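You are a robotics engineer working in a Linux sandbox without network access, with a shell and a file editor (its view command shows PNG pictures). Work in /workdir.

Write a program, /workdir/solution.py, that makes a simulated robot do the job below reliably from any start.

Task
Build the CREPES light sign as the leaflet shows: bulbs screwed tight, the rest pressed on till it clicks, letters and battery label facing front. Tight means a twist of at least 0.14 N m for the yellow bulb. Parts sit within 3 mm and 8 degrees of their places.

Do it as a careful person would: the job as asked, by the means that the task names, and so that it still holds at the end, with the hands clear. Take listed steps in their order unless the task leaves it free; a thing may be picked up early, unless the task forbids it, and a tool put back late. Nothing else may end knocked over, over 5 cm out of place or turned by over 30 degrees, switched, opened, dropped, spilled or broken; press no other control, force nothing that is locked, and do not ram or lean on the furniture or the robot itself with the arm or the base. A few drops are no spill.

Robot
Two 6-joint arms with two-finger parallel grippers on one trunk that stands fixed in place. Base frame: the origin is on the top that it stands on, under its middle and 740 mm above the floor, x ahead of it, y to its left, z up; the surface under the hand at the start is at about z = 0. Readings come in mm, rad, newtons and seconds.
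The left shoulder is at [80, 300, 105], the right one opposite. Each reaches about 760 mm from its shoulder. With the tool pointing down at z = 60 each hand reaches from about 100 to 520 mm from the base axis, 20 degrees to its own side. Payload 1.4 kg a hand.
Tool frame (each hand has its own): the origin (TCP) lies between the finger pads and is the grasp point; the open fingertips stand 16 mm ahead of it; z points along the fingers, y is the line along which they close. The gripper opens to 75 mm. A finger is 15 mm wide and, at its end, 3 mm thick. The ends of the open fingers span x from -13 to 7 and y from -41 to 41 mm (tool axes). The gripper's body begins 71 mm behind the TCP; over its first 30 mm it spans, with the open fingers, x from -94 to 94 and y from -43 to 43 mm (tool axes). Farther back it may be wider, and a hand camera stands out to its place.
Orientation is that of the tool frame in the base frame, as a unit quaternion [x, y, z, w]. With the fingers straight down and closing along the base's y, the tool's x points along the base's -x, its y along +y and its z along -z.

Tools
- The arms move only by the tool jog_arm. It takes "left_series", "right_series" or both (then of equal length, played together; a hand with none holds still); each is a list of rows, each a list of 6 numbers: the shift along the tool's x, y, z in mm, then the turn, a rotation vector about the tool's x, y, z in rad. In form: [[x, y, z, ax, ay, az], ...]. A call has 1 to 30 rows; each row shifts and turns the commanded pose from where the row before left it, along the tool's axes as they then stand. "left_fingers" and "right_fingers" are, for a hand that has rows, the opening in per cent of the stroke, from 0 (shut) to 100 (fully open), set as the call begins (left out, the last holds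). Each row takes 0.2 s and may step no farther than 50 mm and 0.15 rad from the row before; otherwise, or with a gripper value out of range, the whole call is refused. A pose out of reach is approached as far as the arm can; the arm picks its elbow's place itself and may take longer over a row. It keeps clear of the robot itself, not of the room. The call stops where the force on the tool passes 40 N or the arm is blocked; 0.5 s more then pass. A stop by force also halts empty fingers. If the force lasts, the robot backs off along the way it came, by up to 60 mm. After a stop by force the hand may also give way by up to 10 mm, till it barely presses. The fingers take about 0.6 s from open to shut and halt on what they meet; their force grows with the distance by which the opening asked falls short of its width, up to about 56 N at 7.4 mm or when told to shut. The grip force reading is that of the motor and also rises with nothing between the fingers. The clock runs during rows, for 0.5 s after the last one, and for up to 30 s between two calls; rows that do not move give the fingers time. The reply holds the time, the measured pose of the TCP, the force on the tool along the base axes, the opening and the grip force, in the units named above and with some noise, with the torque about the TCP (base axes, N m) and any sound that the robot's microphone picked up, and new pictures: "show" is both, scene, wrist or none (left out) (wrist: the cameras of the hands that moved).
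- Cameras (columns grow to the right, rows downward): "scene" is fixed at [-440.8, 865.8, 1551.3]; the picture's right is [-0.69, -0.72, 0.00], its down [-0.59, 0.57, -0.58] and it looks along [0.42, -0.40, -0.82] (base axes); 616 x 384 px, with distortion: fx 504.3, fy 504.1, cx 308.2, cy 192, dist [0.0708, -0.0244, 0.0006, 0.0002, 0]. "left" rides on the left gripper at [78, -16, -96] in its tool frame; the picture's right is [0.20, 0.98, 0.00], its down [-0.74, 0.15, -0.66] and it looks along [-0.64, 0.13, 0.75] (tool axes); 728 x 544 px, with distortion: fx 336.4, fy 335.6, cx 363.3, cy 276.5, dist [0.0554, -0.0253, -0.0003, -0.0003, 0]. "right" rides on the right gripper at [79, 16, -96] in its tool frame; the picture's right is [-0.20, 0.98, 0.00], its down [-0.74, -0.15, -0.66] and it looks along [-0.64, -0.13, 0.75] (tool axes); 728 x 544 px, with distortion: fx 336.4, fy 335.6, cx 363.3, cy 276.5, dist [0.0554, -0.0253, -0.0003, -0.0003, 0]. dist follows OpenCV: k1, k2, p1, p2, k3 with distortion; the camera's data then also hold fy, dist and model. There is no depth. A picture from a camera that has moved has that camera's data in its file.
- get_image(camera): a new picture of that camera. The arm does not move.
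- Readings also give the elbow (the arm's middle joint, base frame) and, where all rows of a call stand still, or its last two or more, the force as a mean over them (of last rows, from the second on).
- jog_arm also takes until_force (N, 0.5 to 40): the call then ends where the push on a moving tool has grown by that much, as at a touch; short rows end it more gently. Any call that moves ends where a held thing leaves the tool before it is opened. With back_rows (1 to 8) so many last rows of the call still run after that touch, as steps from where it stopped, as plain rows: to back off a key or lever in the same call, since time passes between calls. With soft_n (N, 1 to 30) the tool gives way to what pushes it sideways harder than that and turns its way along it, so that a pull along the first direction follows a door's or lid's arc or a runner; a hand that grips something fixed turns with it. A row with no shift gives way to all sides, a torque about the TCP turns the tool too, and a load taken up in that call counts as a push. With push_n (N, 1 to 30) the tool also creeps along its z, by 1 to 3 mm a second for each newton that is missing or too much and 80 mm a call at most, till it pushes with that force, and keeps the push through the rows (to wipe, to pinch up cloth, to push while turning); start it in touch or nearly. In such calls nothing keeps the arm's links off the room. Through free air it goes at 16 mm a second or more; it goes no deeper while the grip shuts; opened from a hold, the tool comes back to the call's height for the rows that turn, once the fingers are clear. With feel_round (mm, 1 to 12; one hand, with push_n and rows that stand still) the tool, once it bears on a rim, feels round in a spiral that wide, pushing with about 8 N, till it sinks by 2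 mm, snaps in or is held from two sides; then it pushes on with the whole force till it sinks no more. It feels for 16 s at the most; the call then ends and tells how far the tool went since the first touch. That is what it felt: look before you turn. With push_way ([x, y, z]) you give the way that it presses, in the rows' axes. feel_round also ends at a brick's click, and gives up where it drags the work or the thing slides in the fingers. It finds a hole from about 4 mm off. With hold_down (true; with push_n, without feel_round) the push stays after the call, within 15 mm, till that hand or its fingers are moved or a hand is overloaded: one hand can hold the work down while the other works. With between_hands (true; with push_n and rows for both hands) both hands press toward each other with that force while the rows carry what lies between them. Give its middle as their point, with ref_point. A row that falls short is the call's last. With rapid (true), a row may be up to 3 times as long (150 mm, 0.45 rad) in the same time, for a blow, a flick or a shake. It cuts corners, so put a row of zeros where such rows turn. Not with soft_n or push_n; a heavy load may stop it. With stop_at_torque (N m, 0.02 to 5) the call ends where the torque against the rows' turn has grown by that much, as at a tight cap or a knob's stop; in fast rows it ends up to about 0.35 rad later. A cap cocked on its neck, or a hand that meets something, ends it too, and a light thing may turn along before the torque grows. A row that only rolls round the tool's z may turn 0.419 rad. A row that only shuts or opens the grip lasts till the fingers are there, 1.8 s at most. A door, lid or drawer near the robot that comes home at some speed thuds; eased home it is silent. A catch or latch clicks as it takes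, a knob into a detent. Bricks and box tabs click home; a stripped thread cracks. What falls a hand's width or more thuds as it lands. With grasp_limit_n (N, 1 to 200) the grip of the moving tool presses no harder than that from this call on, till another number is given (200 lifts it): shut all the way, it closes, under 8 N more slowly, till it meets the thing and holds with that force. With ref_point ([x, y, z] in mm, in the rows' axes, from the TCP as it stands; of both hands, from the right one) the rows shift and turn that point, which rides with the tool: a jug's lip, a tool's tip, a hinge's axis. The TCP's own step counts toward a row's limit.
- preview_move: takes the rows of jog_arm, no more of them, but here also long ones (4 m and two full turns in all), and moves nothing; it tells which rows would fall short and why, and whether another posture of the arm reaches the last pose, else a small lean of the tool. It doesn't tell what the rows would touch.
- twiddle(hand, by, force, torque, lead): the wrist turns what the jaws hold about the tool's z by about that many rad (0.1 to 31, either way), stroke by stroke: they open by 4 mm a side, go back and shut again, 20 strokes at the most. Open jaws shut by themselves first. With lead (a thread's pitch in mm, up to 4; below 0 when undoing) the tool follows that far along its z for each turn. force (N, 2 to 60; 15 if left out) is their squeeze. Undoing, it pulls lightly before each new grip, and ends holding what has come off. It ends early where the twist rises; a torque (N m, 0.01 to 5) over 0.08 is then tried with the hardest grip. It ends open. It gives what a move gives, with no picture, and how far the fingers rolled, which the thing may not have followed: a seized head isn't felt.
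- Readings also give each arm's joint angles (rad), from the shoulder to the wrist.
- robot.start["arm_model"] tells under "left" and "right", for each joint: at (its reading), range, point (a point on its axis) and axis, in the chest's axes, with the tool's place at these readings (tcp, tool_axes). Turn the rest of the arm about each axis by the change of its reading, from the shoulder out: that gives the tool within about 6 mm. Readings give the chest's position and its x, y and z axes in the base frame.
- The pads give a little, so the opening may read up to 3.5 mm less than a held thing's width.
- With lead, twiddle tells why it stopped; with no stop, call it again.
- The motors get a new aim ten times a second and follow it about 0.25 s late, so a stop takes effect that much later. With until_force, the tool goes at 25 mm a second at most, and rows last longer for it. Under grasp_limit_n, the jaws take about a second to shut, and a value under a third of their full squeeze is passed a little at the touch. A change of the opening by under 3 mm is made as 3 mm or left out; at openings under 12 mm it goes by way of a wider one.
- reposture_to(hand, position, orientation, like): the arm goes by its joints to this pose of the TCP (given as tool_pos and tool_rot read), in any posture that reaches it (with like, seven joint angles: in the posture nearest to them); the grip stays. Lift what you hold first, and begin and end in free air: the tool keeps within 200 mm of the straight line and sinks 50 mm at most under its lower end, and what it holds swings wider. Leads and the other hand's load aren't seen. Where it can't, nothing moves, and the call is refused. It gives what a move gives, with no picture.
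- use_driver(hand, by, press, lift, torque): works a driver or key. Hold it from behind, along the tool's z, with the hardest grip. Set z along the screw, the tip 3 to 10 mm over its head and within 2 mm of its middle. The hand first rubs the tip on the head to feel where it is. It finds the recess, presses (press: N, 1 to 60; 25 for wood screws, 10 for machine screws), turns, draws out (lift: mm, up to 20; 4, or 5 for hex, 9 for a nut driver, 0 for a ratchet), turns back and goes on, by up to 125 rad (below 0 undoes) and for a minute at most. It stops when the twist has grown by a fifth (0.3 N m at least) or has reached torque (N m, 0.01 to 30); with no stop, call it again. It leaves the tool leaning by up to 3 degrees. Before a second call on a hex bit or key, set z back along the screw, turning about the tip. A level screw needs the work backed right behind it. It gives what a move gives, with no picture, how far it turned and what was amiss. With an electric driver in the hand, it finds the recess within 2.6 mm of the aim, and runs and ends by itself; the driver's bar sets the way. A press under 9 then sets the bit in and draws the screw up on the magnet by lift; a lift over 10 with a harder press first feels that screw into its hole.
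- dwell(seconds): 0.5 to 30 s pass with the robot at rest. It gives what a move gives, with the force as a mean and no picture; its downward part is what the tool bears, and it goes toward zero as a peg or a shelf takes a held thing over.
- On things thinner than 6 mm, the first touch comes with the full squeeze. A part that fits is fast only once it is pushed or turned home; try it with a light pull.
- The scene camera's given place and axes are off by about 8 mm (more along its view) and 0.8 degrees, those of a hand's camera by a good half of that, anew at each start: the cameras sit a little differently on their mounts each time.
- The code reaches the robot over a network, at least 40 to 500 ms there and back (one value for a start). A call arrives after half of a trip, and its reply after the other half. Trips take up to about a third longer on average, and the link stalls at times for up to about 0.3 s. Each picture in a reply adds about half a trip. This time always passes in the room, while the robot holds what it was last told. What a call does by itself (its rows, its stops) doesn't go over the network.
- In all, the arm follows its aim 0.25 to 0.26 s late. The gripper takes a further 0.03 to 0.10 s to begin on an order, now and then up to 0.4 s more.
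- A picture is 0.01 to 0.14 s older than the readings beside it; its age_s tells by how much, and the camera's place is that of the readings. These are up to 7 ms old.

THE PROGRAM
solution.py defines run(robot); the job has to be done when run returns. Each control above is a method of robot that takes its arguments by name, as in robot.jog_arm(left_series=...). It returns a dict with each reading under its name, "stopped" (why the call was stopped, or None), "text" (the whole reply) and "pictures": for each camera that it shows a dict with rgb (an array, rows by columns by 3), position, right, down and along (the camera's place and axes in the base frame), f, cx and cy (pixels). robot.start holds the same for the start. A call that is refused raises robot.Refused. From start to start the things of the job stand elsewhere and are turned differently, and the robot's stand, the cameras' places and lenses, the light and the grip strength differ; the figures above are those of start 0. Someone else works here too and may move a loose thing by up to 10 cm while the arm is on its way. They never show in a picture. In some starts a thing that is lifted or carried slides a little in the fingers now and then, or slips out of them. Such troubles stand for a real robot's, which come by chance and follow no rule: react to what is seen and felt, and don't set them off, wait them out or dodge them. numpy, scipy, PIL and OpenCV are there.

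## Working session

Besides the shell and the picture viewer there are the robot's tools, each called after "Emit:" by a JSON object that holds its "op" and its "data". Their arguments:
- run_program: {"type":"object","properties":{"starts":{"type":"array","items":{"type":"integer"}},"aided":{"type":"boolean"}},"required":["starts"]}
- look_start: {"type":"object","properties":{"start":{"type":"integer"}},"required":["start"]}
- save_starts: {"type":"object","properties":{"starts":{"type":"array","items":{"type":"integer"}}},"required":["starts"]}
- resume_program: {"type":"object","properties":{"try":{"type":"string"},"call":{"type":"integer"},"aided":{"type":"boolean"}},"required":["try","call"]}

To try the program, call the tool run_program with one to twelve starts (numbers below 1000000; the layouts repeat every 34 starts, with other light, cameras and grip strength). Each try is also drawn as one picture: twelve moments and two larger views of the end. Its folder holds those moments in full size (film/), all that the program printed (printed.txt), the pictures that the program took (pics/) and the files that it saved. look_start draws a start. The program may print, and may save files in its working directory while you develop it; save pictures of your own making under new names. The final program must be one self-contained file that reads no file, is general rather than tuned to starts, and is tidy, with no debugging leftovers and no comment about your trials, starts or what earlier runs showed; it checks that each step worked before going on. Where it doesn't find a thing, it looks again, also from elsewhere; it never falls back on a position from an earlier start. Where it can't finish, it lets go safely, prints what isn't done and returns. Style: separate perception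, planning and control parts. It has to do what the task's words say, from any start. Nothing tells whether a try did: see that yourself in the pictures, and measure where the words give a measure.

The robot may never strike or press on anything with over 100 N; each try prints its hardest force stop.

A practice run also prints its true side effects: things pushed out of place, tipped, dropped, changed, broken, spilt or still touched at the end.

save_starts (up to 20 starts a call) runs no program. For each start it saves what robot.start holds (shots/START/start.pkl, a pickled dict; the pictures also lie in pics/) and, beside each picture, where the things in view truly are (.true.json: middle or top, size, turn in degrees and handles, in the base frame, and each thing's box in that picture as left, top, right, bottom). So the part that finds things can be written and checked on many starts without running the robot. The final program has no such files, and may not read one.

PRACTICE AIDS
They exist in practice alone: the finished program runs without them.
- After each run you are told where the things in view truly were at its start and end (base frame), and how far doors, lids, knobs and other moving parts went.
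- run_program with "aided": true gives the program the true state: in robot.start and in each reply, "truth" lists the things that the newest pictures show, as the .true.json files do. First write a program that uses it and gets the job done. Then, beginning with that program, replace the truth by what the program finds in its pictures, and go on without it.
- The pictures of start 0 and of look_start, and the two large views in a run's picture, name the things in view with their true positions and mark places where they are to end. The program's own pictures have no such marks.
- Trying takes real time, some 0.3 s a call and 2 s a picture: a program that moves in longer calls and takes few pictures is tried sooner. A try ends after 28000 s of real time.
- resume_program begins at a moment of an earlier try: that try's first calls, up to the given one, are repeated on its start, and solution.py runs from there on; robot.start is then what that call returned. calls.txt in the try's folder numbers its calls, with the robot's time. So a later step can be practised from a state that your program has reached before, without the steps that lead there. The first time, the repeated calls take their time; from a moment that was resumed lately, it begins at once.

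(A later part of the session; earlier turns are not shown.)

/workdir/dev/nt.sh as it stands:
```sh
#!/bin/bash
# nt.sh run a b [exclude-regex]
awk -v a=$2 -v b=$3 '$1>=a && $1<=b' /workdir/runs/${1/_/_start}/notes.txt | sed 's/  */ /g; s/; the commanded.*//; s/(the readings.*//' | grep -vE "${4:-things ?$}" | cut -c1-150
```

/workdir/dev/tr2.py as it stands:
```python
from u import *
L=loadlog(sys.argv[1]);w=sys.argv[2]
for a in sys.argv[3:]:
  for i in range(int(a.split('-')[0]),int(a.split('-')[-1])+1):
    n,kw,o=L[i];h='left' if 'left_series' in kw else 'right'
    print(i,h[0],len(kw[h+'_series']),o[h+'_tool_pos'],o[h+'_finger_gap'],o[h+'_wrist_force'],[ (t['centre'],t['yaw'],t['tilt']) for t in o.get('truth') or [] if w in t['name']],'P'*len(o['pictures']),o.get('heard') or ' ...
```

```bash
cd /workdir && dev/nt.sh 017_85 232 236 "head pan"; dev/nt.sh 017_85 336 341 "head pan"; dev/nt.sh 017_85 424 429 "head pan";  dev/nt.sh 017_85 446 457 "head pan"; cd dev; python3 tr2.py 017_start85 "letter r" 340-341 | cut -c1-160;  python3 tr2.py 017_start85 "letter p" 428-429 456-457 | cut -c1-160; for a in "letter c:318" "letter r:349" "letter e:392" "letter p:438" "letter e:502" "letter s:537"; do python3 tr2.py 017_start85 "${a%:*}" ${a#*:} | cut -c1-200; done
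```

```text
233 719s sight battery 0.97 87 [-1.3 -4.2 -0.3 0.2 0.4 -0.9]
235 723s took 39.60 [ 0.2 0. -0.5 0. 0.1 0. ] F [-0.1, -0.9, 0.2]
236 725s REPLY stopped in row 8 (right hand): the held thing left the tool
236 725s PRINT battery: the battery slipped out of the fingers
337 1268s put
337 1268s PLAN letter 2 (R) [261. 61. 13.] l/55>[260. 60. 0.]u r/14>[ 425. -176. 62.]u cpu 8.4
338 1279s sight R 0.79 193 [ 1.9 1.9 -1.7 0.5 0.2 0.2]
340 1283s took 44.90 [-0.8 0. -0.9 -0. -0.1 0. ] F [-0.2, 0.5, 0.1]
341 1285s REPLY stopped in row 8 (left hand): the held thing left the tool
341 1285s PRINT letter 2 (R): the R slipped out of the fingers
425 1742s sight P 0.88 202 [ 1.1 -0.3 -1. 0.1 -0.2 -0.3]
428 1747s took 44.90 [ 1.7 0. -0.4 -0. 0.1 -0. ] F [0.4, 0.1, 1.4]
429 1750s REPLY stopped in row 8 (left hand): the held thing left the tool
429 1750s PRINT letter 4 (P): the P slipped out of the fingers
447 1885s took 49.40 [ 1.5 0. -1.1 0. 0.3 -0. ] F [1.3, 1.3, 2.8]
448 1888s held [-0.2 -0.2 -0.3 -0.5 -0.4 -0.1] gap 49.40 1 0.80/188 0.80/188
451 1892s put
451 1892s PLAN letter 4 (P) [379. 118. 13.] l/55>[260. 60. 0.]u r/7>[ 302. -194. 62.]u cpu 7.5
454 1912s sight P 0.79 186 [-2.1 -0.7 -2.1 -0.5 0.4 0.2]
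456 1916s took 44.90 [ 0.2 0. 0.1 -0. 0.2 -0. ] F [0.0, -1.4, 0.6]
457 1921s REPLY stopped in row 22 (left hand): the held thing left the tool
457 1921s PRINT letter 4 (P): the P slipped out of the fingers
340 l 1 [281.5, 75.3, 21.5] 44.9 [-0.2, 0.5, 0.1] [([263.0, 57.0, 13.0], 136.0, 94)]  
341 l 30 [271.2, 77.6, 135.4] 0.0 [1.9, 0.2, -1.2] [([253.0, 41.0, 13.0], 135.0, 94)] P 
428 l 1 [514.0, 211.6, 22.9] 44.9 [0.4, 0.1, 1.4] [([540.0, 215.0, 13.0], -84.0, 94)]  
429 l 24 [488.4, 191.8, 148.2] 0.0 [3.0, -0.2, 0.8] [([556.0, 219.0, 13.0], -89.0, 94)] P 
456 l 1 [358.3, 92.7, 14.1] 44.9 [0.0, -1.4, 0.6] [([386.0, 114.0, 13.0], 134.0, 94)]  
457 l 23 [265.1, 59.9, 106.3] 0.0 [-0.6, -0.9, 0.5] [([336.0, 7.0, 24.0], -40.0, 92)] P 
318 r 5 [399.9, -115.6, 187.6] 75.0 [-0.1, -0.3, -0.4] [([390.0, -64.0, 39.0], -83.0, 139)] P 
349 l 5 [360.1, -155.7, 205.5] 75.0 [0.3, -0.5, 0.6] [([355.0, -130.0, 93.0], -5.0, 45)] P 
392 r 5 [327.9, -234.8, 176.9] 74.8 [0.0, 0.0, 0.6] [([214.0, -339.0, 13.0], -50.0, 94), ([308.0, 414.0, 13.0], -135.0, 94)] P 
438 l 5 [398.4, -78.6, 156.6] 74.9 [1.1, -2.5, 0.5] [([460.0, -16.0, 13.0], 117.0, 94)] P 
502 l 5 [305.1, -107.7, 206.0] 75.0 [-2.1, 1.0, -1.8] [([286.0, -12.0, 44.0], 107.0, 0), ([366.0, -189.0, 106.0], -173.0, 0)] P 
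537 l 5 [153.5, -88.2, 202.6] 74.6 [0.2, -1.3, 0.7] [([85.0, -16.0, 13.0], -156.0, 94)] P thud
```

```bash
cd /workdir; wc -l src/*.py; ls runs | tail -20
```

```text
    14 src/00_head.py
   163 src/10_geometry.py
   192 src/20_solids.py
   117 src/30_parts.py
   239 src/40_vision.py
    74 src/42_search.py
   110 src/45_calibration.py
   180 src/55_grips.py
   145 src/60_space.py
   120 src/65_transfers.py
   128 src/66_strokes.py
    55 src/67_views.py
   195 src/70_rig.py
   366 src/75_eyes.py
   136 src/78_room.py
   247 src/80_moves.py
   235 src/81_scout.py
   108 src/82_fitting.py
    74 src/85_screwing.py
    96 src/86_plans.py
   175 src/90_job.py
  3169 total
016_start63
016_start64
016_start65
016_start66
017_start69
017_start71
017_start73
017_start75
017_start77
017_start79
017_start81
017_start83
017_start85
017_start87
017_start89
017_start91
sol013.py
sol014.py
sol015.py
sol016.py
```

```bash
cd /workdir; cat src/75*.py
```

```text
# ----------------------------------------------------------------------------------------------
# Perception with the hands' cameras
# ----------------------------------------------------------------------------------------------

BODY_ROW = 435
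COLOUR_HEIGHTS = {RED: 20.0, YELLOW: 50.0, PALE: 24.0}
# The steps (mm and rad, in the tool frame) by which a held part may have slid and turned.
SHORT_SLIDES = [(x, 0, z, 0, pitch, 0) for x, z, pitch in ((0, 0, 0), (0, 0, 0.2), (0, 0, -0.2), (7, 3, 0), (-7, 3, 0), (0, 7, 0))]
LONG_SLIDES = [(x, 0, z, 0, pitch, 0) for pitch in (0, 0.4, -0.4, 0.9, -0.9)
               for x, z in ((0, 0), (0, 14), (0, 27), (14, 8), (-14, 8), (14, 21), (-14, 21), (27, 12), (-27, 12))]
LONG_SLIDES += [(0, 0, 0, x, 0, z) for x, z in ((0.17, 0), (-0.17, 0), (0, 0.17), (0, -0.17))]


@dataclass(eq=False)
class Thing:
    """A part of the kit: where it was last seen, how credibly, and the grips and views already tried on it."""
    kind: Kind
    pose: np.ndarray
    credit: float = 1.0
    seat: Seat = None
    seated: bool = False
    oriented: bool = False
    dropped: bool = False
    shunned: list = field(default_factory=list)
    views: list = field(default_factory=list)

    @property
    def middle(self):
        return carry(self.pose, self.kind.model.middle)

    @property
    def upright(self):
        return abs(self.pose[2, 2]) > 0.9


@dataclass(eq=False)
class Clue:
    """What pictures have shown at one place, as (picture, thing), and the views that were aimed at it."""
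    finds: list
    views: list = field(default_factory=list)

    def is_about(self, thing):
        first = self.finds[0][1]
        return first.kind.colour == thing.kind.colour and norm(first.middle - thing.middle) < 35

    def vote(self, kind):
        return sum(thing.credit for _, thing in self.finds if thing.kind is kind)

    def best(self, kind):
        return max((thing for _, thing in self.finds if thing.kind is kind), key=lambda thing: thing.credit)


def nearest_rest(kind, frame):
    """The rest that is most like a pose, and that pose made to lie so, at its own height."""
    ups = np.array([rest[2, :3] for rest in kind.rests])
    up = frame[2, :3]
    if kind.round:
        ups = ups @ turn(2, np.arctan2(up[1], up[0]) - np.arctan2(ups[-1, 1], ups[-1, 0])).T
    index = np.argmax(ups @ up)
    rotation = swing(frame[:3, :3] @ ups[index], UP) @ frame[:3, :3]
    return kind.rests[index], pose(rotation, carry(frame, kind.model.middle) - rotation @ kind.model.middle)


def lies_askew(kind, frame):
    """Whether a pose is none of a part's rests, as when the part leans on something."""
    return apart(nearest_rest(kind, frame)[1], frame)[1] > 0.01


class Eyes:
    """Takes pictures with the true camera poses, and finds and measures things in them."""

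    def __init__(self, rig, kinds):
        self.rig, self.calibration, self.kinds = rig, rig.calibration, kinds
        self.base, self.globe = base_model(), globe_model()
        self.base_skin = self.base.skin(4)
        self.fingers = {side: fingers_model([side], 0.0) for side in (-1, 1)}

    def find_mount(self, arm):
        """Finds the camera's true place on the gripper from the outline of the open fingers."""
        picture = Picture(self.rig.shot(arm.hand))
        picture.hidden[BODY_ROW:] = 1
        guess, model = inverse(picture.given) @ arm.reading, fingers_model((-1, 1), arm.gap)
        spread = spread_of(4.0, 0.3, inverse(guess)[:3, 3])
        starts = [shift(x, y, 0) @ guess for x, y in ((0, 0), (5, 0), (-5, 0), (0, 5), (0, -5))]
        fit = max((fit_model(model, picture, guess, spread, [16, 10, 6, 3, 1.5], start=start) for start in starts),
                  key=lambda fit: fit.support)
        if arm.mount is None or fit.support > arm.mount_support:
            arm.mount, arm.mount_support = inverse(fit.seen_from), fit.support

    def picture(self, arm, wait=False):
        """A picture in which the robot's own parts are marked."""
        picture = Picture(self.rig.shot(arm.hand, wait))
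        picture.arm, picture.joints, picture.gap = arm, arm.joints, arm.gap
        self.placed(picture)
        picture.hidden[BODY_ROW:] = 1
        for link in self.rig.links(arm):
            picture.cover(carry(inverse(picture.camera), link), 2)
        picture.body = picture.hidden.copy()
        for side in (-1, 1):
            rings = finger_rings(FINGER + [FINGER_ROOT], side) + [0, side * arm.gap / 2, 0]
            for k in range(len(rings) - 1):
                picture.cover(carry(inverse(arm.mount), rings[k:k + 2].reshape(-1, 3)), 4)
        return picture

    def placed(self, picture):
        picture.tool = self.calibration.true_tool(picture.arm.hand, picture.joints)
        picture.camera = picture.tool @ picture.arm.mount
        return picture

    def measure(self, picture, model, guess, spread, reaches, others=(), start=np.eye(4)):
        """Fits a model that stands in the room; others are (model, pose) that may hide it; start is a first step."""
        into = inverse(picture.camera)
        lever = adjoint(inverse(guess) @ picture.tool)
        spread = spread + lever @ self.calibration.doubt(picture.arm.hand, picture.joints) @ lever.T
        blockers = [(other, into @ at) for other, at in others]
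        return fit_model(model, picture, into @ guess, spread, reaches, blockers, into @ guess @ start)

    def measure_base(self, picture, others):
        """Fits the base from nearby, and from a little to each side if that does not meet its edges well."""
        fits = [self.measure(picture, self.base, self.calibration.base, spread_of(1.0, 0.2), [14, 9, 6, 3, 2, 1.5], others)]
        if fits[0].support < 0.7:
            fits += [self.measure(picture, self.base, self.calibration.base, spread_of(3.0, 0.4), [6, 3, 2, 1.5], others,
                                  shift(x, y, 0)) for x, y in ((4, 0), (-4, 0), (0, 4), (0, -4))]
        return max(fits, key=lambda fit: fit.support + 0.03 * (fit is fits[0]))

    def measure_resting(self, picture, kind, guess, slack, reaches, others=()):
        """Fits a part that may have slid and turned on what it rests on; returns the fit and its pose."""
        if lies_askew(kind, guess):
            fit = self.measure(picture, kind.model, guess, spread_of(slack, slack, kind.model.middle), reaches, others)
            return fit, picture.camera @ fit.seen_from
        spin = 0.1 if kind.round and guess[2, 2] > 0.9 else slack
        spread = spread_of([slack, slack, 1], [0.7, 0.7, spin], kind.model.middle, guess[:3, :3].T)
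        fit = self.measure(picture, kind.model, guess, spread, reaches, others)
        return fit, nearest_rest(kind, picture.camera @ fit.seen_from)[1]

    def measure_held(self, picture, model, guess, shifts, turns, reaches, others):
        """Fits a model between the fingers; the guess and its deviations (mm, degrees) are in the tool frame."""
        into, spread = inverse(picture.arm.mount), spread_of(shifts, turns, inverse(guess)[:3, 3], guess[:3, :3].T)
        blockers = [(self.fingers[side], into @ shift(0, side * picture.gap / 2, 0)) for side in (-1, 1)]
        blockers += [(other, inverse(picture.camera) @ at) for other, at in others]
        hidden, picture.hidden = picture.hidden, picture.body
        fit = fit_model(model, picture, into @ guess, spread, reaches, blockers)
        picture.hidden = hidden
        return fit

    def find_nearby(self, picture, kind, guess, others=()):
        """Fits a resting part that may be a finger's width from the guess; returns the fit and its pose."""
        near = [(model, at) for model, at in others if norm((at - guess)[:3, 3]) < 150 + norm(model.high)]
        tries = [self.measure_resting(picture, kind, guess, 6.0, [20, 14, 9, 6, 3, 2], near)]
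        if tries[0][0].support < 0.7:
            tries += [self.measure_resting(picture, kind, shift(x, y, 0) @ guess, 5.0, [14, 9, 6, 3, 2], near)
                      for x, y in ((10, 0), (-10, 0), (0, 10), (0, -10))]
        return max(tries, key=lambda found: found[0].support * min(found[0].count, 40))

    def find_on_seat(self, picture, kind, seat, place):
        """How high over a seat, which has that pose, a part stands on it; None if none does."""
        model, heights = (self.globe, (0.0, -THREAD_LENGTH)) if kind.name == "bulb" else (kind.model, (2.0, seat.lead))
        fit = max((self.measure(picture, model, place @ shift(0, 0, height), spread_of([0.5, 0.5, 5], 0.5),
                                [14, 9, 6, 3, 2, 1.5]) for height in heights), key=lambda fit: fit.merit)
        offset = carry(inverse(place) @ picture.camera @ fit.seen_from, model.middle) - model.middle
        standing = norm(offset[:2]) < 6.0 and min(heights) - 6.0 < offset[2] < max(heights) + 6.0
        return offset[2] if standing and fit.support > kind.least_support + 0.05 and fit.count > 20 else None

    def find_held(self, picture, kind, gripped, others):
        """A held part's pose in the tool frame, and whether it has slid; a bulb hangs from its globe and does not tilt."""
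        def fitted(step, shifts, turns, reaches):
            if kind.name == "bulb":
                step, turns = np.multiply(step, [1, 1, 1, 0, 0, 0]), 0.35
            return self.measure_held(picture, kind.model, from_step(np.array(step, float)) @ gripped, shifts, turns, reaches, others)

        firm = loose = fitted(np.zeros(6), [1.5, 0.7, 1.5], [1.0, 1.5, 1.0], [9, 6, 3, 2, 1.5])
        for enough, steps, twist in ((0.7, SHORT_SLIDES, 1.5), (0.5, LONG_SLIDES, 5.0)):
            if loose.support < enough:
                leeway = [6.0, 0.7, 6.0], [twist, 12.0, twist]
                likely = sorted(steps, key=lambda step: -fitted(step, *leeway, [16, 6]).merit)[:4]
                loose = max([loose] + [fitted(step, *leeway, [16, 10, 6, 3, 2, 1.5]) for step in likely], key=lambda fit: fit.merit)
        slid = loose.support > firm.support + 0.2 and loose.count > 1.15 * firm.count
        return picture.arm.mount @ (loose if slid else firm).seen_from, slid

    def confirms(self, picture, thing):
        """Whether a picture shows a known part where it is thought to be."""
        return self.measure_resting(picture, thing.kind, thing.pose, 2.0, [4, 2])[0].support > 0.55

    def empty_above(self, picture, things):
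        """For each pixel, the height down to which it is known to look through empty space."""
        into, floor = inverse(picture.camera), np.full(picture.hidden.shape, 255, np.uint8)
        blue = cv2.dilate(cv2.morphologyEx(np.uint8(picture.looks[BLUE] > 128), cv2.MORPH_CLOSE, disc(22)), disc(6))
        shapes = [(carry(self.calibration.base, self.base_skin[::7]), HIGH_STEP, blue)]
        shapes += [(points, points[:, 2].max() - 3, 1) for points in (carry(thing.pose, thing.kind.shell) for thing in things)]
        rim = np.c_[arc(0, 0, 36, 36, 0, 330, 12), np.full(12, 0.7 * BLOCK_TOP - BLOCK_FLOOR)]
        block = [thing.pose[:3, 3] + rim for thing in things if thing.kind.name == "bulb" and thing.upright]
        if block and np.ptp(block, (0, 1)).max() < 200:
            shapes.append((np.vstack(block), BLOCK_TOP, 1))
        for points, top, fitting in sorted(shapes, key=lambda shape: -shape[1]):
            outline = np.zeros_like(floor)
            picture.cover(carry(into, points), 5, outline)
            floor[(outline & fitting) > 0] = min(top, 255)
        floor[cv2.morphologyEx(np.uint8(picture.looks[TABLE] > 128), cv2.MORPH_OPEN, disc(2)) > 0] = 0
        return cv2.morphologyEx(floor, cv2.MORPH_OPEN, disc(3))

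    def learn(self, picture, fit, expected=None):
        self.calibration.learn(picture.arm.hand, picture.joints, picture.arm.mount, fit, expected)
        self.placed(picture)

    @staticmethod
    def largest_blue(picture):
        """The middle and the area of the largest blue patch within the arms' reach."""
        flats = [laid_flat(picture, patch, 45.0) for patch in patches((picture.looks[BLUE] > 128) & (picture.hidden == 0))]
        return max((flat for flat in flats if foot_distance(flat[0]) < 700), key=lambda flat: flat[1], default=(None, 0.0))

    def search_base(self, picture, standing=()):
        """Looks for the base, with some parts standing on it, near its known place if it has one; returns a fit or None."""
        if self.calibration.sightings:
            known = self.calibration.base
            centre, half, turns = known[:3, 3] + 45.0 * UP, 350.0, [heading(known) + np.radians(np.arange(-12, 13, 3))]
        else:
            centre, area = self.largest_blue(picture)
            if area < 20000:
                return None
            half, turns = 400.0, np.radians(np.arange(0, 360, 4)).reshape(2, -1)
        on_top = cv2.dilate(np.uint8(picture.looks[[RED, YELLOW]].max(0) > 128), disc(3)) * bool(standing)
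        overhead = Overhead(picture, BLUE, picture.hidden | on_top, centre, half, 5.0)
        matches = [overhead.best(self.base, self.base_skin, np.eye(4), yaws) for yaws in turns]
        for thing in standing:
            picture.cover(carry(inverse(picture.camera) @ matches[0].pose @ thing.seat.frame, thing.kind.shell), 6)
        fits = [fit_model(self.base, picture, inverse(picture.camera) @ match.pose, spread_of(15, 3), [20, 14, 9, 6, 3, 2])
                for match in matches if match.shown > 0.4 and match.agreement > 0.4]
        fits = [fit for fit in fits if fit.support > 0.55 and fit.count > 150 and self._ends_agree(picture, fit)]
        return max(fits, key=lambda fit: fit.support, default=None)

    def _ends_agree(self, picture, fit):
        """Whether the blue ends where the fitted base does; its sockets alone would also fit one place along."""
        eye, votes = inverse(fit.seen_from)[:3, 3], []
        for end, xs, zs, blue in ((-1, (185, 200), [LOW_STEP], True), (1, (235, 255), [0, LOW_STEP], False),
                                  (1, (185, 200), [LOW_STEP], True), (-1, (235, 255), [0, LOW_STEP], False)):
            points = np.array(list(product(np.multiply(end, xs), np.linspace(-66, 66, 9), zs)))
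            pixels = picture.project(carry(fit.seen_from, points))
            on_base = self.base.first_hit(np.tile(eye, (len(points), 1)), unit(points - eye)) != NOTHING
            shown = picture.shows(pixels) & (on_base == blue)
            votes.append(None if shown.sum() < 4 else (picture.look_of(BLUE, pixels)[shown].mean() > 0.3) == blue)
        expected = self.calibration.sightings and apart(self.calibration.base, picture.camera @ fit.seen_from)[0] < 25
        return False not in votes and (any(votes[:2]) and any(votes[2:]) or bool(expected))

    def surroundings(self, things):
        """(model, pose) of the base and of some parts."""
        return [(self.base, self.calibration.base)] + [(thing.kind.model, thing.pose) for thing in things]

    @staticmethod
    def outline(picture, things):
        """A mask of the pixels that some parts take up."""
        taken = np.zeros_like(picture.hidden)
        for thing in things:
            picture.cover(carry(inverse(picture.camera) @ thing.pose, thing.kind.shell), 3, taken)
        return taken

    def search_parts(self, picture, known, rests, fallen=()):
        """Parts, other than the known ones, in a picture from afar; rests lists (kind, rest, how likely)."""
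        taken, found = self.outline(picture, known), []
        colours = sorted({kind.colour for kind, _, _ in rests})
        for colour, neck in [(colour, 1) for colour in colours] + [(PALE, 11)] * (PALE in colours):
            for pixels in patches((picture.looks[colour] > 128) & (picture.hidden == 0) & (taken == 0), neck):
                while len(pixels) > 40:
                    centre, area = laid_flat(picture, pixels, COLOUR_HEIGHTS[colour])
                    steep = unit(picture.camera[:3, 3] - centre)[2] > 0.45
                    if not (steep and area < (7000 if colour == PALE else 14000) and foot_distance(centre) < 860):
                        break
                    overhead = Overhead(picture, colour, taken, centre, (65 if colour == PALE else 95) + area / 200, 2.5)
                    thing = self._identify(picture, overhead, [rest for rest in rests if rest[0].colour == colour
                                                               and area > rest[0].least_area])
                    for kind in fallen:
                        if thing is None and kind.colour == colour and area > kind.least_area:
                            thing = self._identify_fallen(picture, kind, centre, known + found)
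                    if thing is None:
                        break
                    found.append(thing)
                    taken |= self.outline(picture, [thing])
                    pixels = pixels[taken[pixels[:, 1], pixels[:, 0]] == 0]
        return found

    def tumbled_fits(self, picture, kind, place, known):
        """(fit, pose) for the likeliest ways in which a part may lie near a place, on the table or on something."""
        overhead = Overhead(picture, kind.colour, self.outline(picture, known), place, 110.0, 4.0)
        matches = [overhead.best(kind.model, kind.rough_skin, shift(0, 0, floor) @ rest, kind.yaws(rest))
                   for floor in (0.0, LOW_STEP, HIGH_STEP) for rest in kind.tumbles]
        matches = sorted((match for match in matches if match.shown > 0.5), key=lambda match: -match.gain)[:20]
        others = self.surroundings(thing for thing in known if norm(thing.middle - place) < 160.0)
        fits = [self.measure_resting(picture, kind, match.pose, 11.0, [12, 9, 6, 4, 3, 2], others) for match in matches]
        fits = [(fit, frame) for fit, frame in fits if carry(frame, kind.shell)[:, 2].min() > -5.0]
        return sorted(fits, key=lambda found: -found[0].merit)[:6]

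    def _identify_fallen(self, picture, kind, place, known):
        for fit, frame in self.tumbled_fits(picture, kind, place, known):
            if fit.support > kind.least_support + 0.1 and fit.count > 40:
                return Thing(kind, frame, 0.5 * fit.support)
        return None

    def find_fallen(self, pictures, thing, known):
        """The pose of a fallen part that agrees best with some pictures, a plain rest if in doubt; and its support."""
        kind, near = thing.kind, [other for other in known if norm(other.middle - thing.middle) < 160.0]
        guesses = [thing.pose]
        for picture in pictures:
            overhead = Overhead(picture, kind.colour, self.outline(picture, known), thing.middle, 110.0, 2.5)
            guesses += [overhead.best(kind.model, kind.skin, rest, kind.yaws(rest)).pose for rest in kind.rests]
            guesses += [frame for _, frame in self.tumbled_fits(picture, kind, thing.middle, known)]
        options = []
        for frame in guesses:
            fits = []
            for picture in pictures + pictures[::-1]:
                fit, seen = self.measure_resting(picture, kind, frame, 1.5 if fits else 4.0, [6, 4, 3, 2], self.surroundings(near))
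                frame = seen if lies_askew(kind, frame) else at_height(seen, frame)
                fits.append(fit)
            fits = fits[len(pictures):]
            support = sum(fit.support * fit.shown for fit in fits) / max(sum(fit.shown for fit in fits), 1)
            options.append((sum(fit.merit for fit in fits) * (0.8 if lies_askew(kind, frame) else 1.0), frame, support))
        return max(options, key=lambda option: option[0])[1:]

    def _identify(self, picture, overhead, rests):
        """The part that explains a patch best, or None."""
        options = [(overhead.best(kind.model, kind.skin, rest, kind.yaws(rest)), kind, odds) for kind, rest, odds in rests]
        options.sort(key=lambda option: -option[0].gain * option[2])
        best, best_score = None, 0.0
        for match, kind, odds in options[:3]:
            if match.shown < 0.6 or match.agreement < 0.35 or match.gain < 0.85 * options[0][0].gain * options[0][2]:
                continue
            fit, frame = self.measure_resting(picture, kind, match.pose, 4.0, [6, 4, 3, 2])
            score = match.gain * odds * np.sqrt(fit.support)
            if fit.support > 0.45 and score > best_score and self._stands_alone(picture, kind, frame):
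                sight = overhead.eye - frame[:3, 3]
                clarity = match.shown ** 6 * unit(sight)[2] ** 2 * 300.0 / max(np.linalg.norm(sight), 300.0)
                best, best_score = Thing(kind, frame, fit.support * odds * clarity), score
        return best

    @staticmethod
    def _stands_alone(picture, kind, frame):
        """Whether a pale part has the table round it, unlike a pale patch on something else."""
        if kind.colour != PALE:
            return True
        points, near, far = carry(inverse(picture.camera) @ frame, kind.shell), *np.zeros((2,) + picture.hidden.shape, np.uint8)
        picture.cover(points, 5, near)
        picture.cover(points, 14, far)
        ring = (far > near) & (picture.hidden == 0)
        return ring.any() and np.mean((picture.looks[STEEL] > 128)[ring] & (picture.looks[PALE] < 128)[ring]
                                      & (picture.looks[BLACK] < 128)[ring]) > 0.7

    def likeliest_letter(self, picture, kind, frame):
        """Which letter a close picture shows at a pose, given what it was taken for."""
        middle = carry(frame, kind.model.middle)
        overhead = Overhead(picture, RED, picture.hidden, middle, 110.0, 2.5)
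        rest = shift(*-middle[:2], 0) @ frame
        gains = {other.name: overhead.best(other.model, other.skin, rest, [0.0]).gain + 120.0 * (other is kind)
                 for other in self.kinds.values() if other.colour == RED}
        return self.kinds[max(gains, key=gains.get)]

    def read_label(self, picture, frame):
        """The battery's pose with its label in front and the label's band on top; None if no band shows."""
        band = np.mgrid[-13:14:3, -14:-13, 42:70:2].reshape(3, -1).T
        best, most = None, 0.12
        for rotation in (np.eye(3), turn(0, np.pi), turn(1, np.pi), turn(2, np.pi)):
            middle = self.kinds["battery"].model.middle
            option = frame @ shift(*middle) @ pose(rotation) @ shift(*-middle)
            pixels = picture.pixels_of(carry(option, band))
            facing = unit(picture.camera[:3, 3] - carry(option, band.mean(0))) @ -option[:3, 1]
            share = np.mean(picture.look_of(GREEN, pixels) * picture.shows(pixels))
            if facing > 0.2 and share > most:
                best, most = option, share
        return best
```

```bash
cd /workdir; cat src/81*.py src/90*.py
```

```text
# ----------------------------------------------------------------------------------------------
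# Control: looking round
# ----------------------------------------------------------------------------------------------

LEAST_CREDIT = 0.22


def table_points(centre, radius, spacing):
    points = np.mgrid[70:830:spacing, -640:641:spacing, 15:16].reshape(3, -1).T.astype(float)
    return points[(foot_distance(points) < 760) & (np.linalg.norm((points - centre)[:, :2], axis=1) < radius)]


class Scout:
    """Takes the cameras to where they can see the table, the base and the parts."""

    def __init__(self, mover, random):
        self.mover, self.rig, self.eyes, self.room = mover, mover.rig, mover.eyes, mover.room
        self.table, self.clues = Wish(table_points(np.zeros(3), np.inf, 50), 420.0), []
        for arm in self.rig.arms.values():
            self.eyes.find_mount(arm)
        self.finders = {hand: ViewFinder(hand, arm.mount, random) for hand, arm in self.rig.arms.items()}

    def look(self, wish, hands=HANDS):
        """A list with the picture from the best view that can be reached, or an empty one."""
        hands = [hand for hand in hands if not self.mover.hold or self.mover.hold.arm.hand != hand]
        views = [view for hand in hands for view in
                 self.finders[hand].ranked(self.mover.reach(self.rig.arms[hand]), self.rig.arms[hand].joints, wish)]
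        for _, hand, joints in sorted(views, key=lambda view: -view[0]):
            wish.tried.append((hand, joints))
            try:
                self.mover.travel(self.mover.working_arm(hand), joints, STROKE)
            except Setback:
                continue
            if self.rig.arms[hand].mount_support < 0.7:
                self.eyes.find_mount(self.rig.arms[hand])
            picture = self.eyes.picture(self.rig.arms[hand])
            shown = wish.quality(picture.camera[None])[0] * picture.shows(picture.pixels_of(wish.points))
            wish.weights = wish.weights * (1 - 0.8 * shown)
            return [picture]
        return []

    def survey(self):
        """Finds the base, calibrates both arms on it, and maps the parts and the obstacles."""
        pictures = []
        for arm in self.rig.arms.values():
            self.room.landmarks.append(0.93 * arm.tool[:2, 3])
            self.mover.rise(arm, TALLEST + 50)
        for hand in HANDS[:1] * 4 + HANDS[1:] * 4:
            pictures += self.look(self.table, [hand])
        self._discover_base(pictures)
        for hand in reversed(HANDS):
            pictures += self._calibrate(hand, 380.0, 2)
        self._map(pictures, {})
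        for hand in HANDS:
            pictures += self._calibrate(hand, 230.0, max(self._sightings(hand) + 2, 4))
        self._map(pictures, self._study(pictures))
        for _ in range(5):
            if any(map(self.room.lacks, self.eyes.kinds.values())):
                self.search(self.table)

    def _sightings(self, hand):
        return sum(sighting.hand == hand for sighting in self.rig.calibration.sightings)

    def _sight_base(self, pictures):
        for picture in sorted(pictures, key=lambda picture: -np.sum(picture.looks[BLUE] > 128)):
            fit = self.eyes.search_base(self.eyes.placed(picture))
            if fit:
                self.eyes.learn(picture, fit)

    def _discover_base(self, pictures):
        """Looks at the bluest place so far, and now and then elsewhere, till the base is made out; adds to pictures."""
        new, tried = pictures, []
        for count in range(16):
            self._sight_base(new)
            if self.rig.calibration.sightings:
                self._sight_base([picture for picture in pictures if picture not in new])
                return
            centre, area = max(map(self.eyes.largest_blue, pictures), key=lambda flat: flat[1], default=(None, 0.0))
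            new = self.look(Wish(table_points(centre, 260.0, 40), 400.0, tried=tried) if area and count % 4 < 3 else self.table)
            pictures += new
        raise Setback("the sign's base was not found")

    def _base_wish(self, distance):
        places = np.array(list(product((-250, -195, -70, 70, 195, 250), (-40, 45), [45])), float)
        return Wish(carry(self.rig.calibration.base, places), distance)

    def find_base(self):
        """Finds the base anew when it is not where it was."""
        wish = self._base_wish(380.0)
        for picture in (picture for _ in range(5) for picture in self.look(wish)):
            fit, wish.weights = self.eyes.search_base(picture, [thing for thing in self.room.things if thing.seat]), 1.0
            if fit:
                distance, angle = apart(self.rig.calibration.base, picture.camera @ fit.seen_from)
                if distance > 7.0 or angle > 0.04:
                    self.rig.calibration.release_base()
                self.eyes.learn(picture, fit)
                self.room.follow_base()
                return

    def _calibrate(self, hand, distance, count):
        """Views the base till a hand has sighted it so many times."""
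        wish, pictures = self._base_wish(distance), []
        while self._sightings(hand) < count and len(pictures) < 4:
            wish.weights = 1.0
            new = self.look(wish, [hand])
            if not new:
                break
            self._sight_base(new)
            pictures += new
        return pictures

    def _map(self, pictures, finds, afresh=True):
        if afresh:
            self.room.forget_space()
        for picture in pictures:
            if self._sightings(picture.arm.hand):
                self.room.carve(self.eyes.placed(picture), self.eyes.empty_above(picture, finds.get(picture, [])))

    def _study(self, pictures, any_rest=False):
        """Enters the lacking parts that pictures agree on; returns what each picture showed of them."""
        rests = []
        for kind in filter(self.room.lacks, self.eyes.kinds.values()):
            lost = [thing for thing in self.room.lost if thing.kind is kind]
            usual = [nearest_rest(kind, thing.pose)[0] for thing in lost] or kind.rests[:1]
            anyhow = any_rest or kind in self.room.fallen
            odds = [(rest, 1.0 if any(rest is other for other in usual) else 0.8 * anyhow) for rest in kind.rests]
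            rests += [(kind, rest, likely) for rest, likely in odds if likely]
        for picture in pictures:
            for thing in self.eyes.search_parts(self.eyes.placed(picture), self.room.things, rests, self.room.fallen):
                clue = next((clue for clue in self.clues if clue.is_about(thing)), None)
                if clue:
                    clue.finds.append((picture, thing))
                else:
                    self.clues.append(Clue([(picture, thing)]))
        finds = {}
        for vote, clue, kind in self._votes():
            if vote > LEAST_CREDIT and clue in self.clues and self.room.lacks(kind):
                self.clues.remove(clue)
                best = clue.best(kind)
                if not lies_askew(kind, best.pose):
                    best.pose = at_height(best.pose, nearest_rest(kind, best.pose)[0])
                best.credit, best.dropped = vote, kind in self.room.fallen
                if self._settle(best) if best.dropped else kind.colour != PALE or not self.room.is_taken(best.middle):
                    self.room.enter(best)
                    for picture, thing in clue.finds:
                        finds.setdefault(picture, []).append(thing)
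        return finds

    def _settle(self, thing):
        """Makes out from two sides how a fallen part lies; returns whether it is there indeed."""
        wish, pictures = Wish(carry(thing.pose, thing.kind.model.corners), 240.0), []
        for _ in range(2):
            wish.weights = 1.0
            pictures += self.look(wish)
        if not pictures:
            return True
        thing.pose, support = self.eyes.find_fallen(pictures, thing, self.room.things)
        return support > thing.kind.least_support

    def _votes(self):
        """(vote, clue, kind) for the lacking parts; pale ones come last, since glare on the others looks like them."""
        votes = [(clue.vote(kind), clue, kind) for clue in self.clues for kind in filter(self.room.lacks, self.eyes.kinds.values())]
        return sorted((vote for vote in votes if vote[0] > 0), key=lambda vote: (vote[2].colour == PALE, -vote[0]))

    def _study_seats(self, picture):
        """Enters the parts that have gone astray and stand on a seat of theirs."""
        for thing in self.room.lost:
            for seat in self.room.empty_seats(thing.kind):
                place = self.rig.calibration.base @ seat.frame
                if self.room.lacks(thing.kind) and norm((thing.middle - place[:3, 3])[:2]) < 130.0:
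                    height = self.eyes.find_on_seat(picture, thing.kind, seat, place)
                    if height is not None:
                        self.room.enter(Thing(thing.kind, place @ shift(0, 0, height), seat=seat))

    def look_round(self, wish, any_rest=False):
        """Takes one more view and enters what it shows of lacking parts and of free space."""
        pictures = self.look(wish)
        for picture in pictures:
            self._study_seats(picture)
        finds = self._study(pictures, any_rest)
        for picture in pictures:
            known = [thing for thing in self.room.things if not thing.seated and self.eyes.confirms(picture, thing)]
            self._map([picture], {picture: finds.get(picture, []) + known}, afresh=False)

    def explore(self, place, tried):
        """Takes a new view of what has not yet been seen free round a place; returns whether there was any such."""
        points = table_points(place, 200.0, 20)
        unseen = self.room.unexplained()[map_cells(points)] > LEVELS[1]
        if unseen.any():
            self.look_round(Wish(points[unseen], 300.0, tried=tried))
        return unseen.any()

    def search(self, wish, any_rest=False):
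        """Follows up the best clue to a lacking part; with none, or in vain, looks as wished."""
        known = len(self.room.things)
        for _, clue, kind in [vote for vote in self._votes() if len(vote[1].views) < 2][:1]:
            self.look_round(Wish(carry(clue.best(kind).pose, kind.model.corners), 250.0, tried=clue.views), any_rest)
        if len(self.room.things) == known:
            self.look_round(wish, any_rest)

    def find_lost(self):
        """Looks for the parts that have gone astray, round where they last were."""
        while self.room.lost:
            thing, self.clues = self.room.lost[0], []
            for arm in self.rig.arms.values():
                self.mover.rise(arm, 125.0)
            near, far = (Wish(table_points(thing.middle, radius, radius / 5), 1.1 * radius + 130) for radius in (130, 260))
            for count, wish in enumerate([near] * 3 + [far] * 3):
                if thing in self.room.lost:
                    self.search(wish, any_rest=count > 0)
            self.room.lost = [other for other in self.room.lost if other.kind is not thing.kind]

    def find(self, kind):
        """Looks over the table till a loose part of a kind is known, and returns those known."""
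        self.find_lost()
        for count in range(12):
            if self.room.loose(kind):
                break
            self.search(self.table, any_rest=count % 3 == 2)
        return self.room.loose(kind)

    def read_label(self, thing):
        """Looks at the battery till its label tells its front and top; else the label is on the side not seen."""
        for side in (-1, -1, 1, 1) if thing.upright else (-1, -1):
            face = carry(thing.pose, list(product((-15, 15), [14 * side], (10, 40, 70))))
            if not thing.oriented:
                wish = Wish(face, 210.0, side * thing.pose[:3, 1], tried=thing.views)
                for picture in self.look(wish):
                    fit, frame = self.eyes.find_nearby(picture, thing.kind, thing.pose)
                    labelled = self.eyes.read_label(picture, frame if fit.support > 0.4 else thing.pose)
                    if labelled is not None:
                        sunk = (thing.middle - carry(labelled, thing.kind.model.middle))[2]
                        thing.pose, thing.oriented = shift(0, 0, sunk) @ labelled, True
        if not thing.oriented and label_shows(thing.pose):
            thing.pose = thing.pose @ pose(turn(2, np.pi))
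# ----------------------------------------------------------------------------------------------
# The job
# ----------------------------------------------------------------------------------------------

MOST_MOVES = 20


class Job:
    """The leaflet's steps, each tried anew from what is seen till it is done."""

    def __init__(self, robot):
        self.rig, self.kinds, self.random = Rig(robot), kit(), np.random.default_rng(0)
        self.eyes = Eyes(self.rig, self.kinds)
        self.room = Room(self.rig.calibration, self.eyes.base)
        self.mover = Mover(self.rig, self.eyes, self.room)
        self.scout = Scout(self.mover, self.random)
        self.fitter = Fitter(self.mover)
        self.screwer = Screwer(self.fitter)
        self.strategist = Strategist(self.room, self.kinds, self.mover.reaches, self.random)

    def open_seats(self):
        return [seat for seat in self.room.seats if not any(thing.seated and thing.seat is seat for thing in self.room.things)]

    def build(self):
        self.scout.survey()
        base = self.rig.calibration.base
        bulbs = np.mean([thing.middle for thing in self.scout.find(self.kinds["bulb"])] or [base[:3, 3]], 0)
        foot = ARM_FOOT * [1, np.sign(bulbs[1]), 1]
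        sockets = sorted(self.room.seats[:len(SOCKETS)], key=lambda seat: -norm((base @ seat.frame)[:3, 3] - foot))
        knob, battery, *letters = self.room.seats[len(SOCKETS):]
        for step in (sockets, [knob], [battery], letters[:3], letters[3:]):
            if step[0] in (sockets[0], letters[0]):
                self.look_ahead()
            for seat in step * 2:
                if seat in self.open_seats():
                    self.fill(seat)

    def attempt(self, name, step, *arguments):
        """Does a step; after a setback, gets ready to go on."""
        try:
            step(*arguments)
        except Setback as setback:
            print(f"{name}: {setback}")
            self.strategist.daring += 1
            if isinstance(setback, BaseAstray):
                self.scout.find_base()
            if isinstance(setback, NoWay):
                self.room.berth = max(self.room.berth - 1, LEAST_BERTH)
            self.put_away()

    def look_ahead(self):
        """Moves the parts that the growing sign would hem in."""
        for _ in range(3):
            self.scout.find_lost()
            for thing in list(self.room.things):
                if thing in self.room.things and not thing.seat and thing.kind.name != "bulb" and self.strategist.gets_hemmed_in(thing):
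                    self.attempt(thing.kind.name, self.move_aside, thing, self.rig.calibration.base[:3, 3])

    def fill(self, seat):
        self.strategist.daring, self.room.berth = 0, USUAL_BERTH
        for _ in range(MOST_MOVES):
            self.attempt(seat.name, self.advance, seat)
            if seat not in self.open_seats():
                return

    def advance(self, seat):
        """Brings a part one move nearer to being fast in a seat."""
        things = self.scout.find(self.kinds[seat.kind])
        if not things:
            raise Setback(f"no {seat.kind} was found")
        things = [thing for thing in things if thing.seat is seat] or things
        if seat.kind == "bulb" and things[0].seat is seat:
            self.screwer.screw_tight(things[0])
            return
        if seat.kind == "battery" and not things[0].oriented and (things[0].upright or label_shows(things[0].pose)):
            self.scout.read_label(things[0])
        thing, chain = self.strategist.to_seat(things, seat)
        if len(thing.shunned) > 2 and self.draw(thing, anyhow=True):
            return
        if chain:
            self.transfer(thing, chain[0])
        else:
            self.make_reachable(thing, seat)

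    def transfer(self, thing, transfer):
        lift = lift_at(thing)
        self.mover.take(thing, transfer)
        self.deliver(transfer.station, transfer.target, lift)

    def deliver(self, station, target, lift):
        """Brings the held part to a pose at a station and leaves it there."""
        if station.seat is None:
            self.mover.carry_over(target, lift, station.lift + 10.0)
            self.mover.put_down(target)
        elif station.seat.kind == "bulb":
            self.screwer.set_in(station.seat, self.fitter.approach(station.seat, target, lift))
        else:
            self.fitter.press_home(station.seat, self.fitter.approach(station.seat, target, lift))

    def move_aside(self, thing, place):
        """Carries or draws a part away from a place, if that can be done; returns whether it was."""
        transfer = self.strategist.aside(thing, place)
        if transfer:
            self.transfer(thing, transfer)
            return True
        return self.draw(thing)

    def draw(self, thing, anyhow=False):
        drag = self.strategist.drag(thing, anyhow)
        if drag:
            self.mover.drag(thing, drag)
        return drag is not None

    def make_reachable(self, thing, seat):
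        """With no chain of transfers: draws the part to a better place, looks for free space, or clears some."""
        self.strategist.daring += 1
        at_hand = good_grips(self.mover.reaches(thing), thing.kind, thing.pose) > 0
        if not at_hand and self.draw(thing):
            return
        place = (self.rig.calibration.base @ seat.frame)[:3, 3] if at_hand else thing.middle
        if len(thing.views) < 2 + self.strategist.daring // 5 and self.scout.explore(place, thing.views):
            return
        if any(self.move_aside(other, place) for other in self.strategist.neighbours(thing, place)):
            return
        if not self.strategist.shut_in(thing, seat) and self.draw(thing, anyhow=True):
            return
        self.scout.explore(place, thing.views)
        raise NoWay(f"no way was found to bring the {thing.kind.name} to its place")

    def put_away(self):
        """After a setback: sets a held part down wherever that can be done."""
        hold = self.mover.hold
        if hold is None or not self.mover.lift_clear():
            return
        thing, places = hold.thing, []
        reach, gap = self.mover.reach(hold.arm, thing), opening_for(hold.grip.width)
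        stations = self.strategist.layovers(thing)
        if thing.kind.name == "bulb" and abs(thing.pose[2, 3] - BLOCK_FLOOR) < 8.0:
            stations.append(Station(thing.pose @ SPINS, 24.0, 1.5))
        for station in stations:
            tools = hold.tool_for(station.poses)
            room = np.minimum(reach.room(tools), reach.room(shift(0, 0, station.lift) @ tools))
            for index in np.flatnonzero(room > 0.05):
                if reach.clearance(tools[index], gap) > 3.0:
                    travel = np.abs(reach.joints(tools[index]) - hold.arm.joints).max()
                    places.append((station.cost[index] + 0.3 * travel - min(room[index], 0.2), station, station.poses[index]))
        for _, station, target in sorted(places, key=lambda place: place[0])[:12]:
            try:
                self.deliver(station, target, 0.0)
            except Setback as setback:
                print(f"{thing.kind.name}: {setback}")
            if self.mover.hold is None:
                thing.shunned.append((hold.arm.hand, hold.grip))
                return
        self.mover.abandon()

    def finish(self):
        for arm in self.rig.arms.values():
            try:
                self.mover.park(arm)
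            except Setback:
                self.mover.rise(arm, TALLEST)
        if self.open_seats():
            print("Not done: " + ", ".join(seat.name for seat in self.open_seats()))
        else:
            print("The sign is built.")


def run(robot):
    job = Job(robot)
    try:
        job.build()
    except Setback as setback:
        print(f"Stopped: {setback}")
    job.finish()
```

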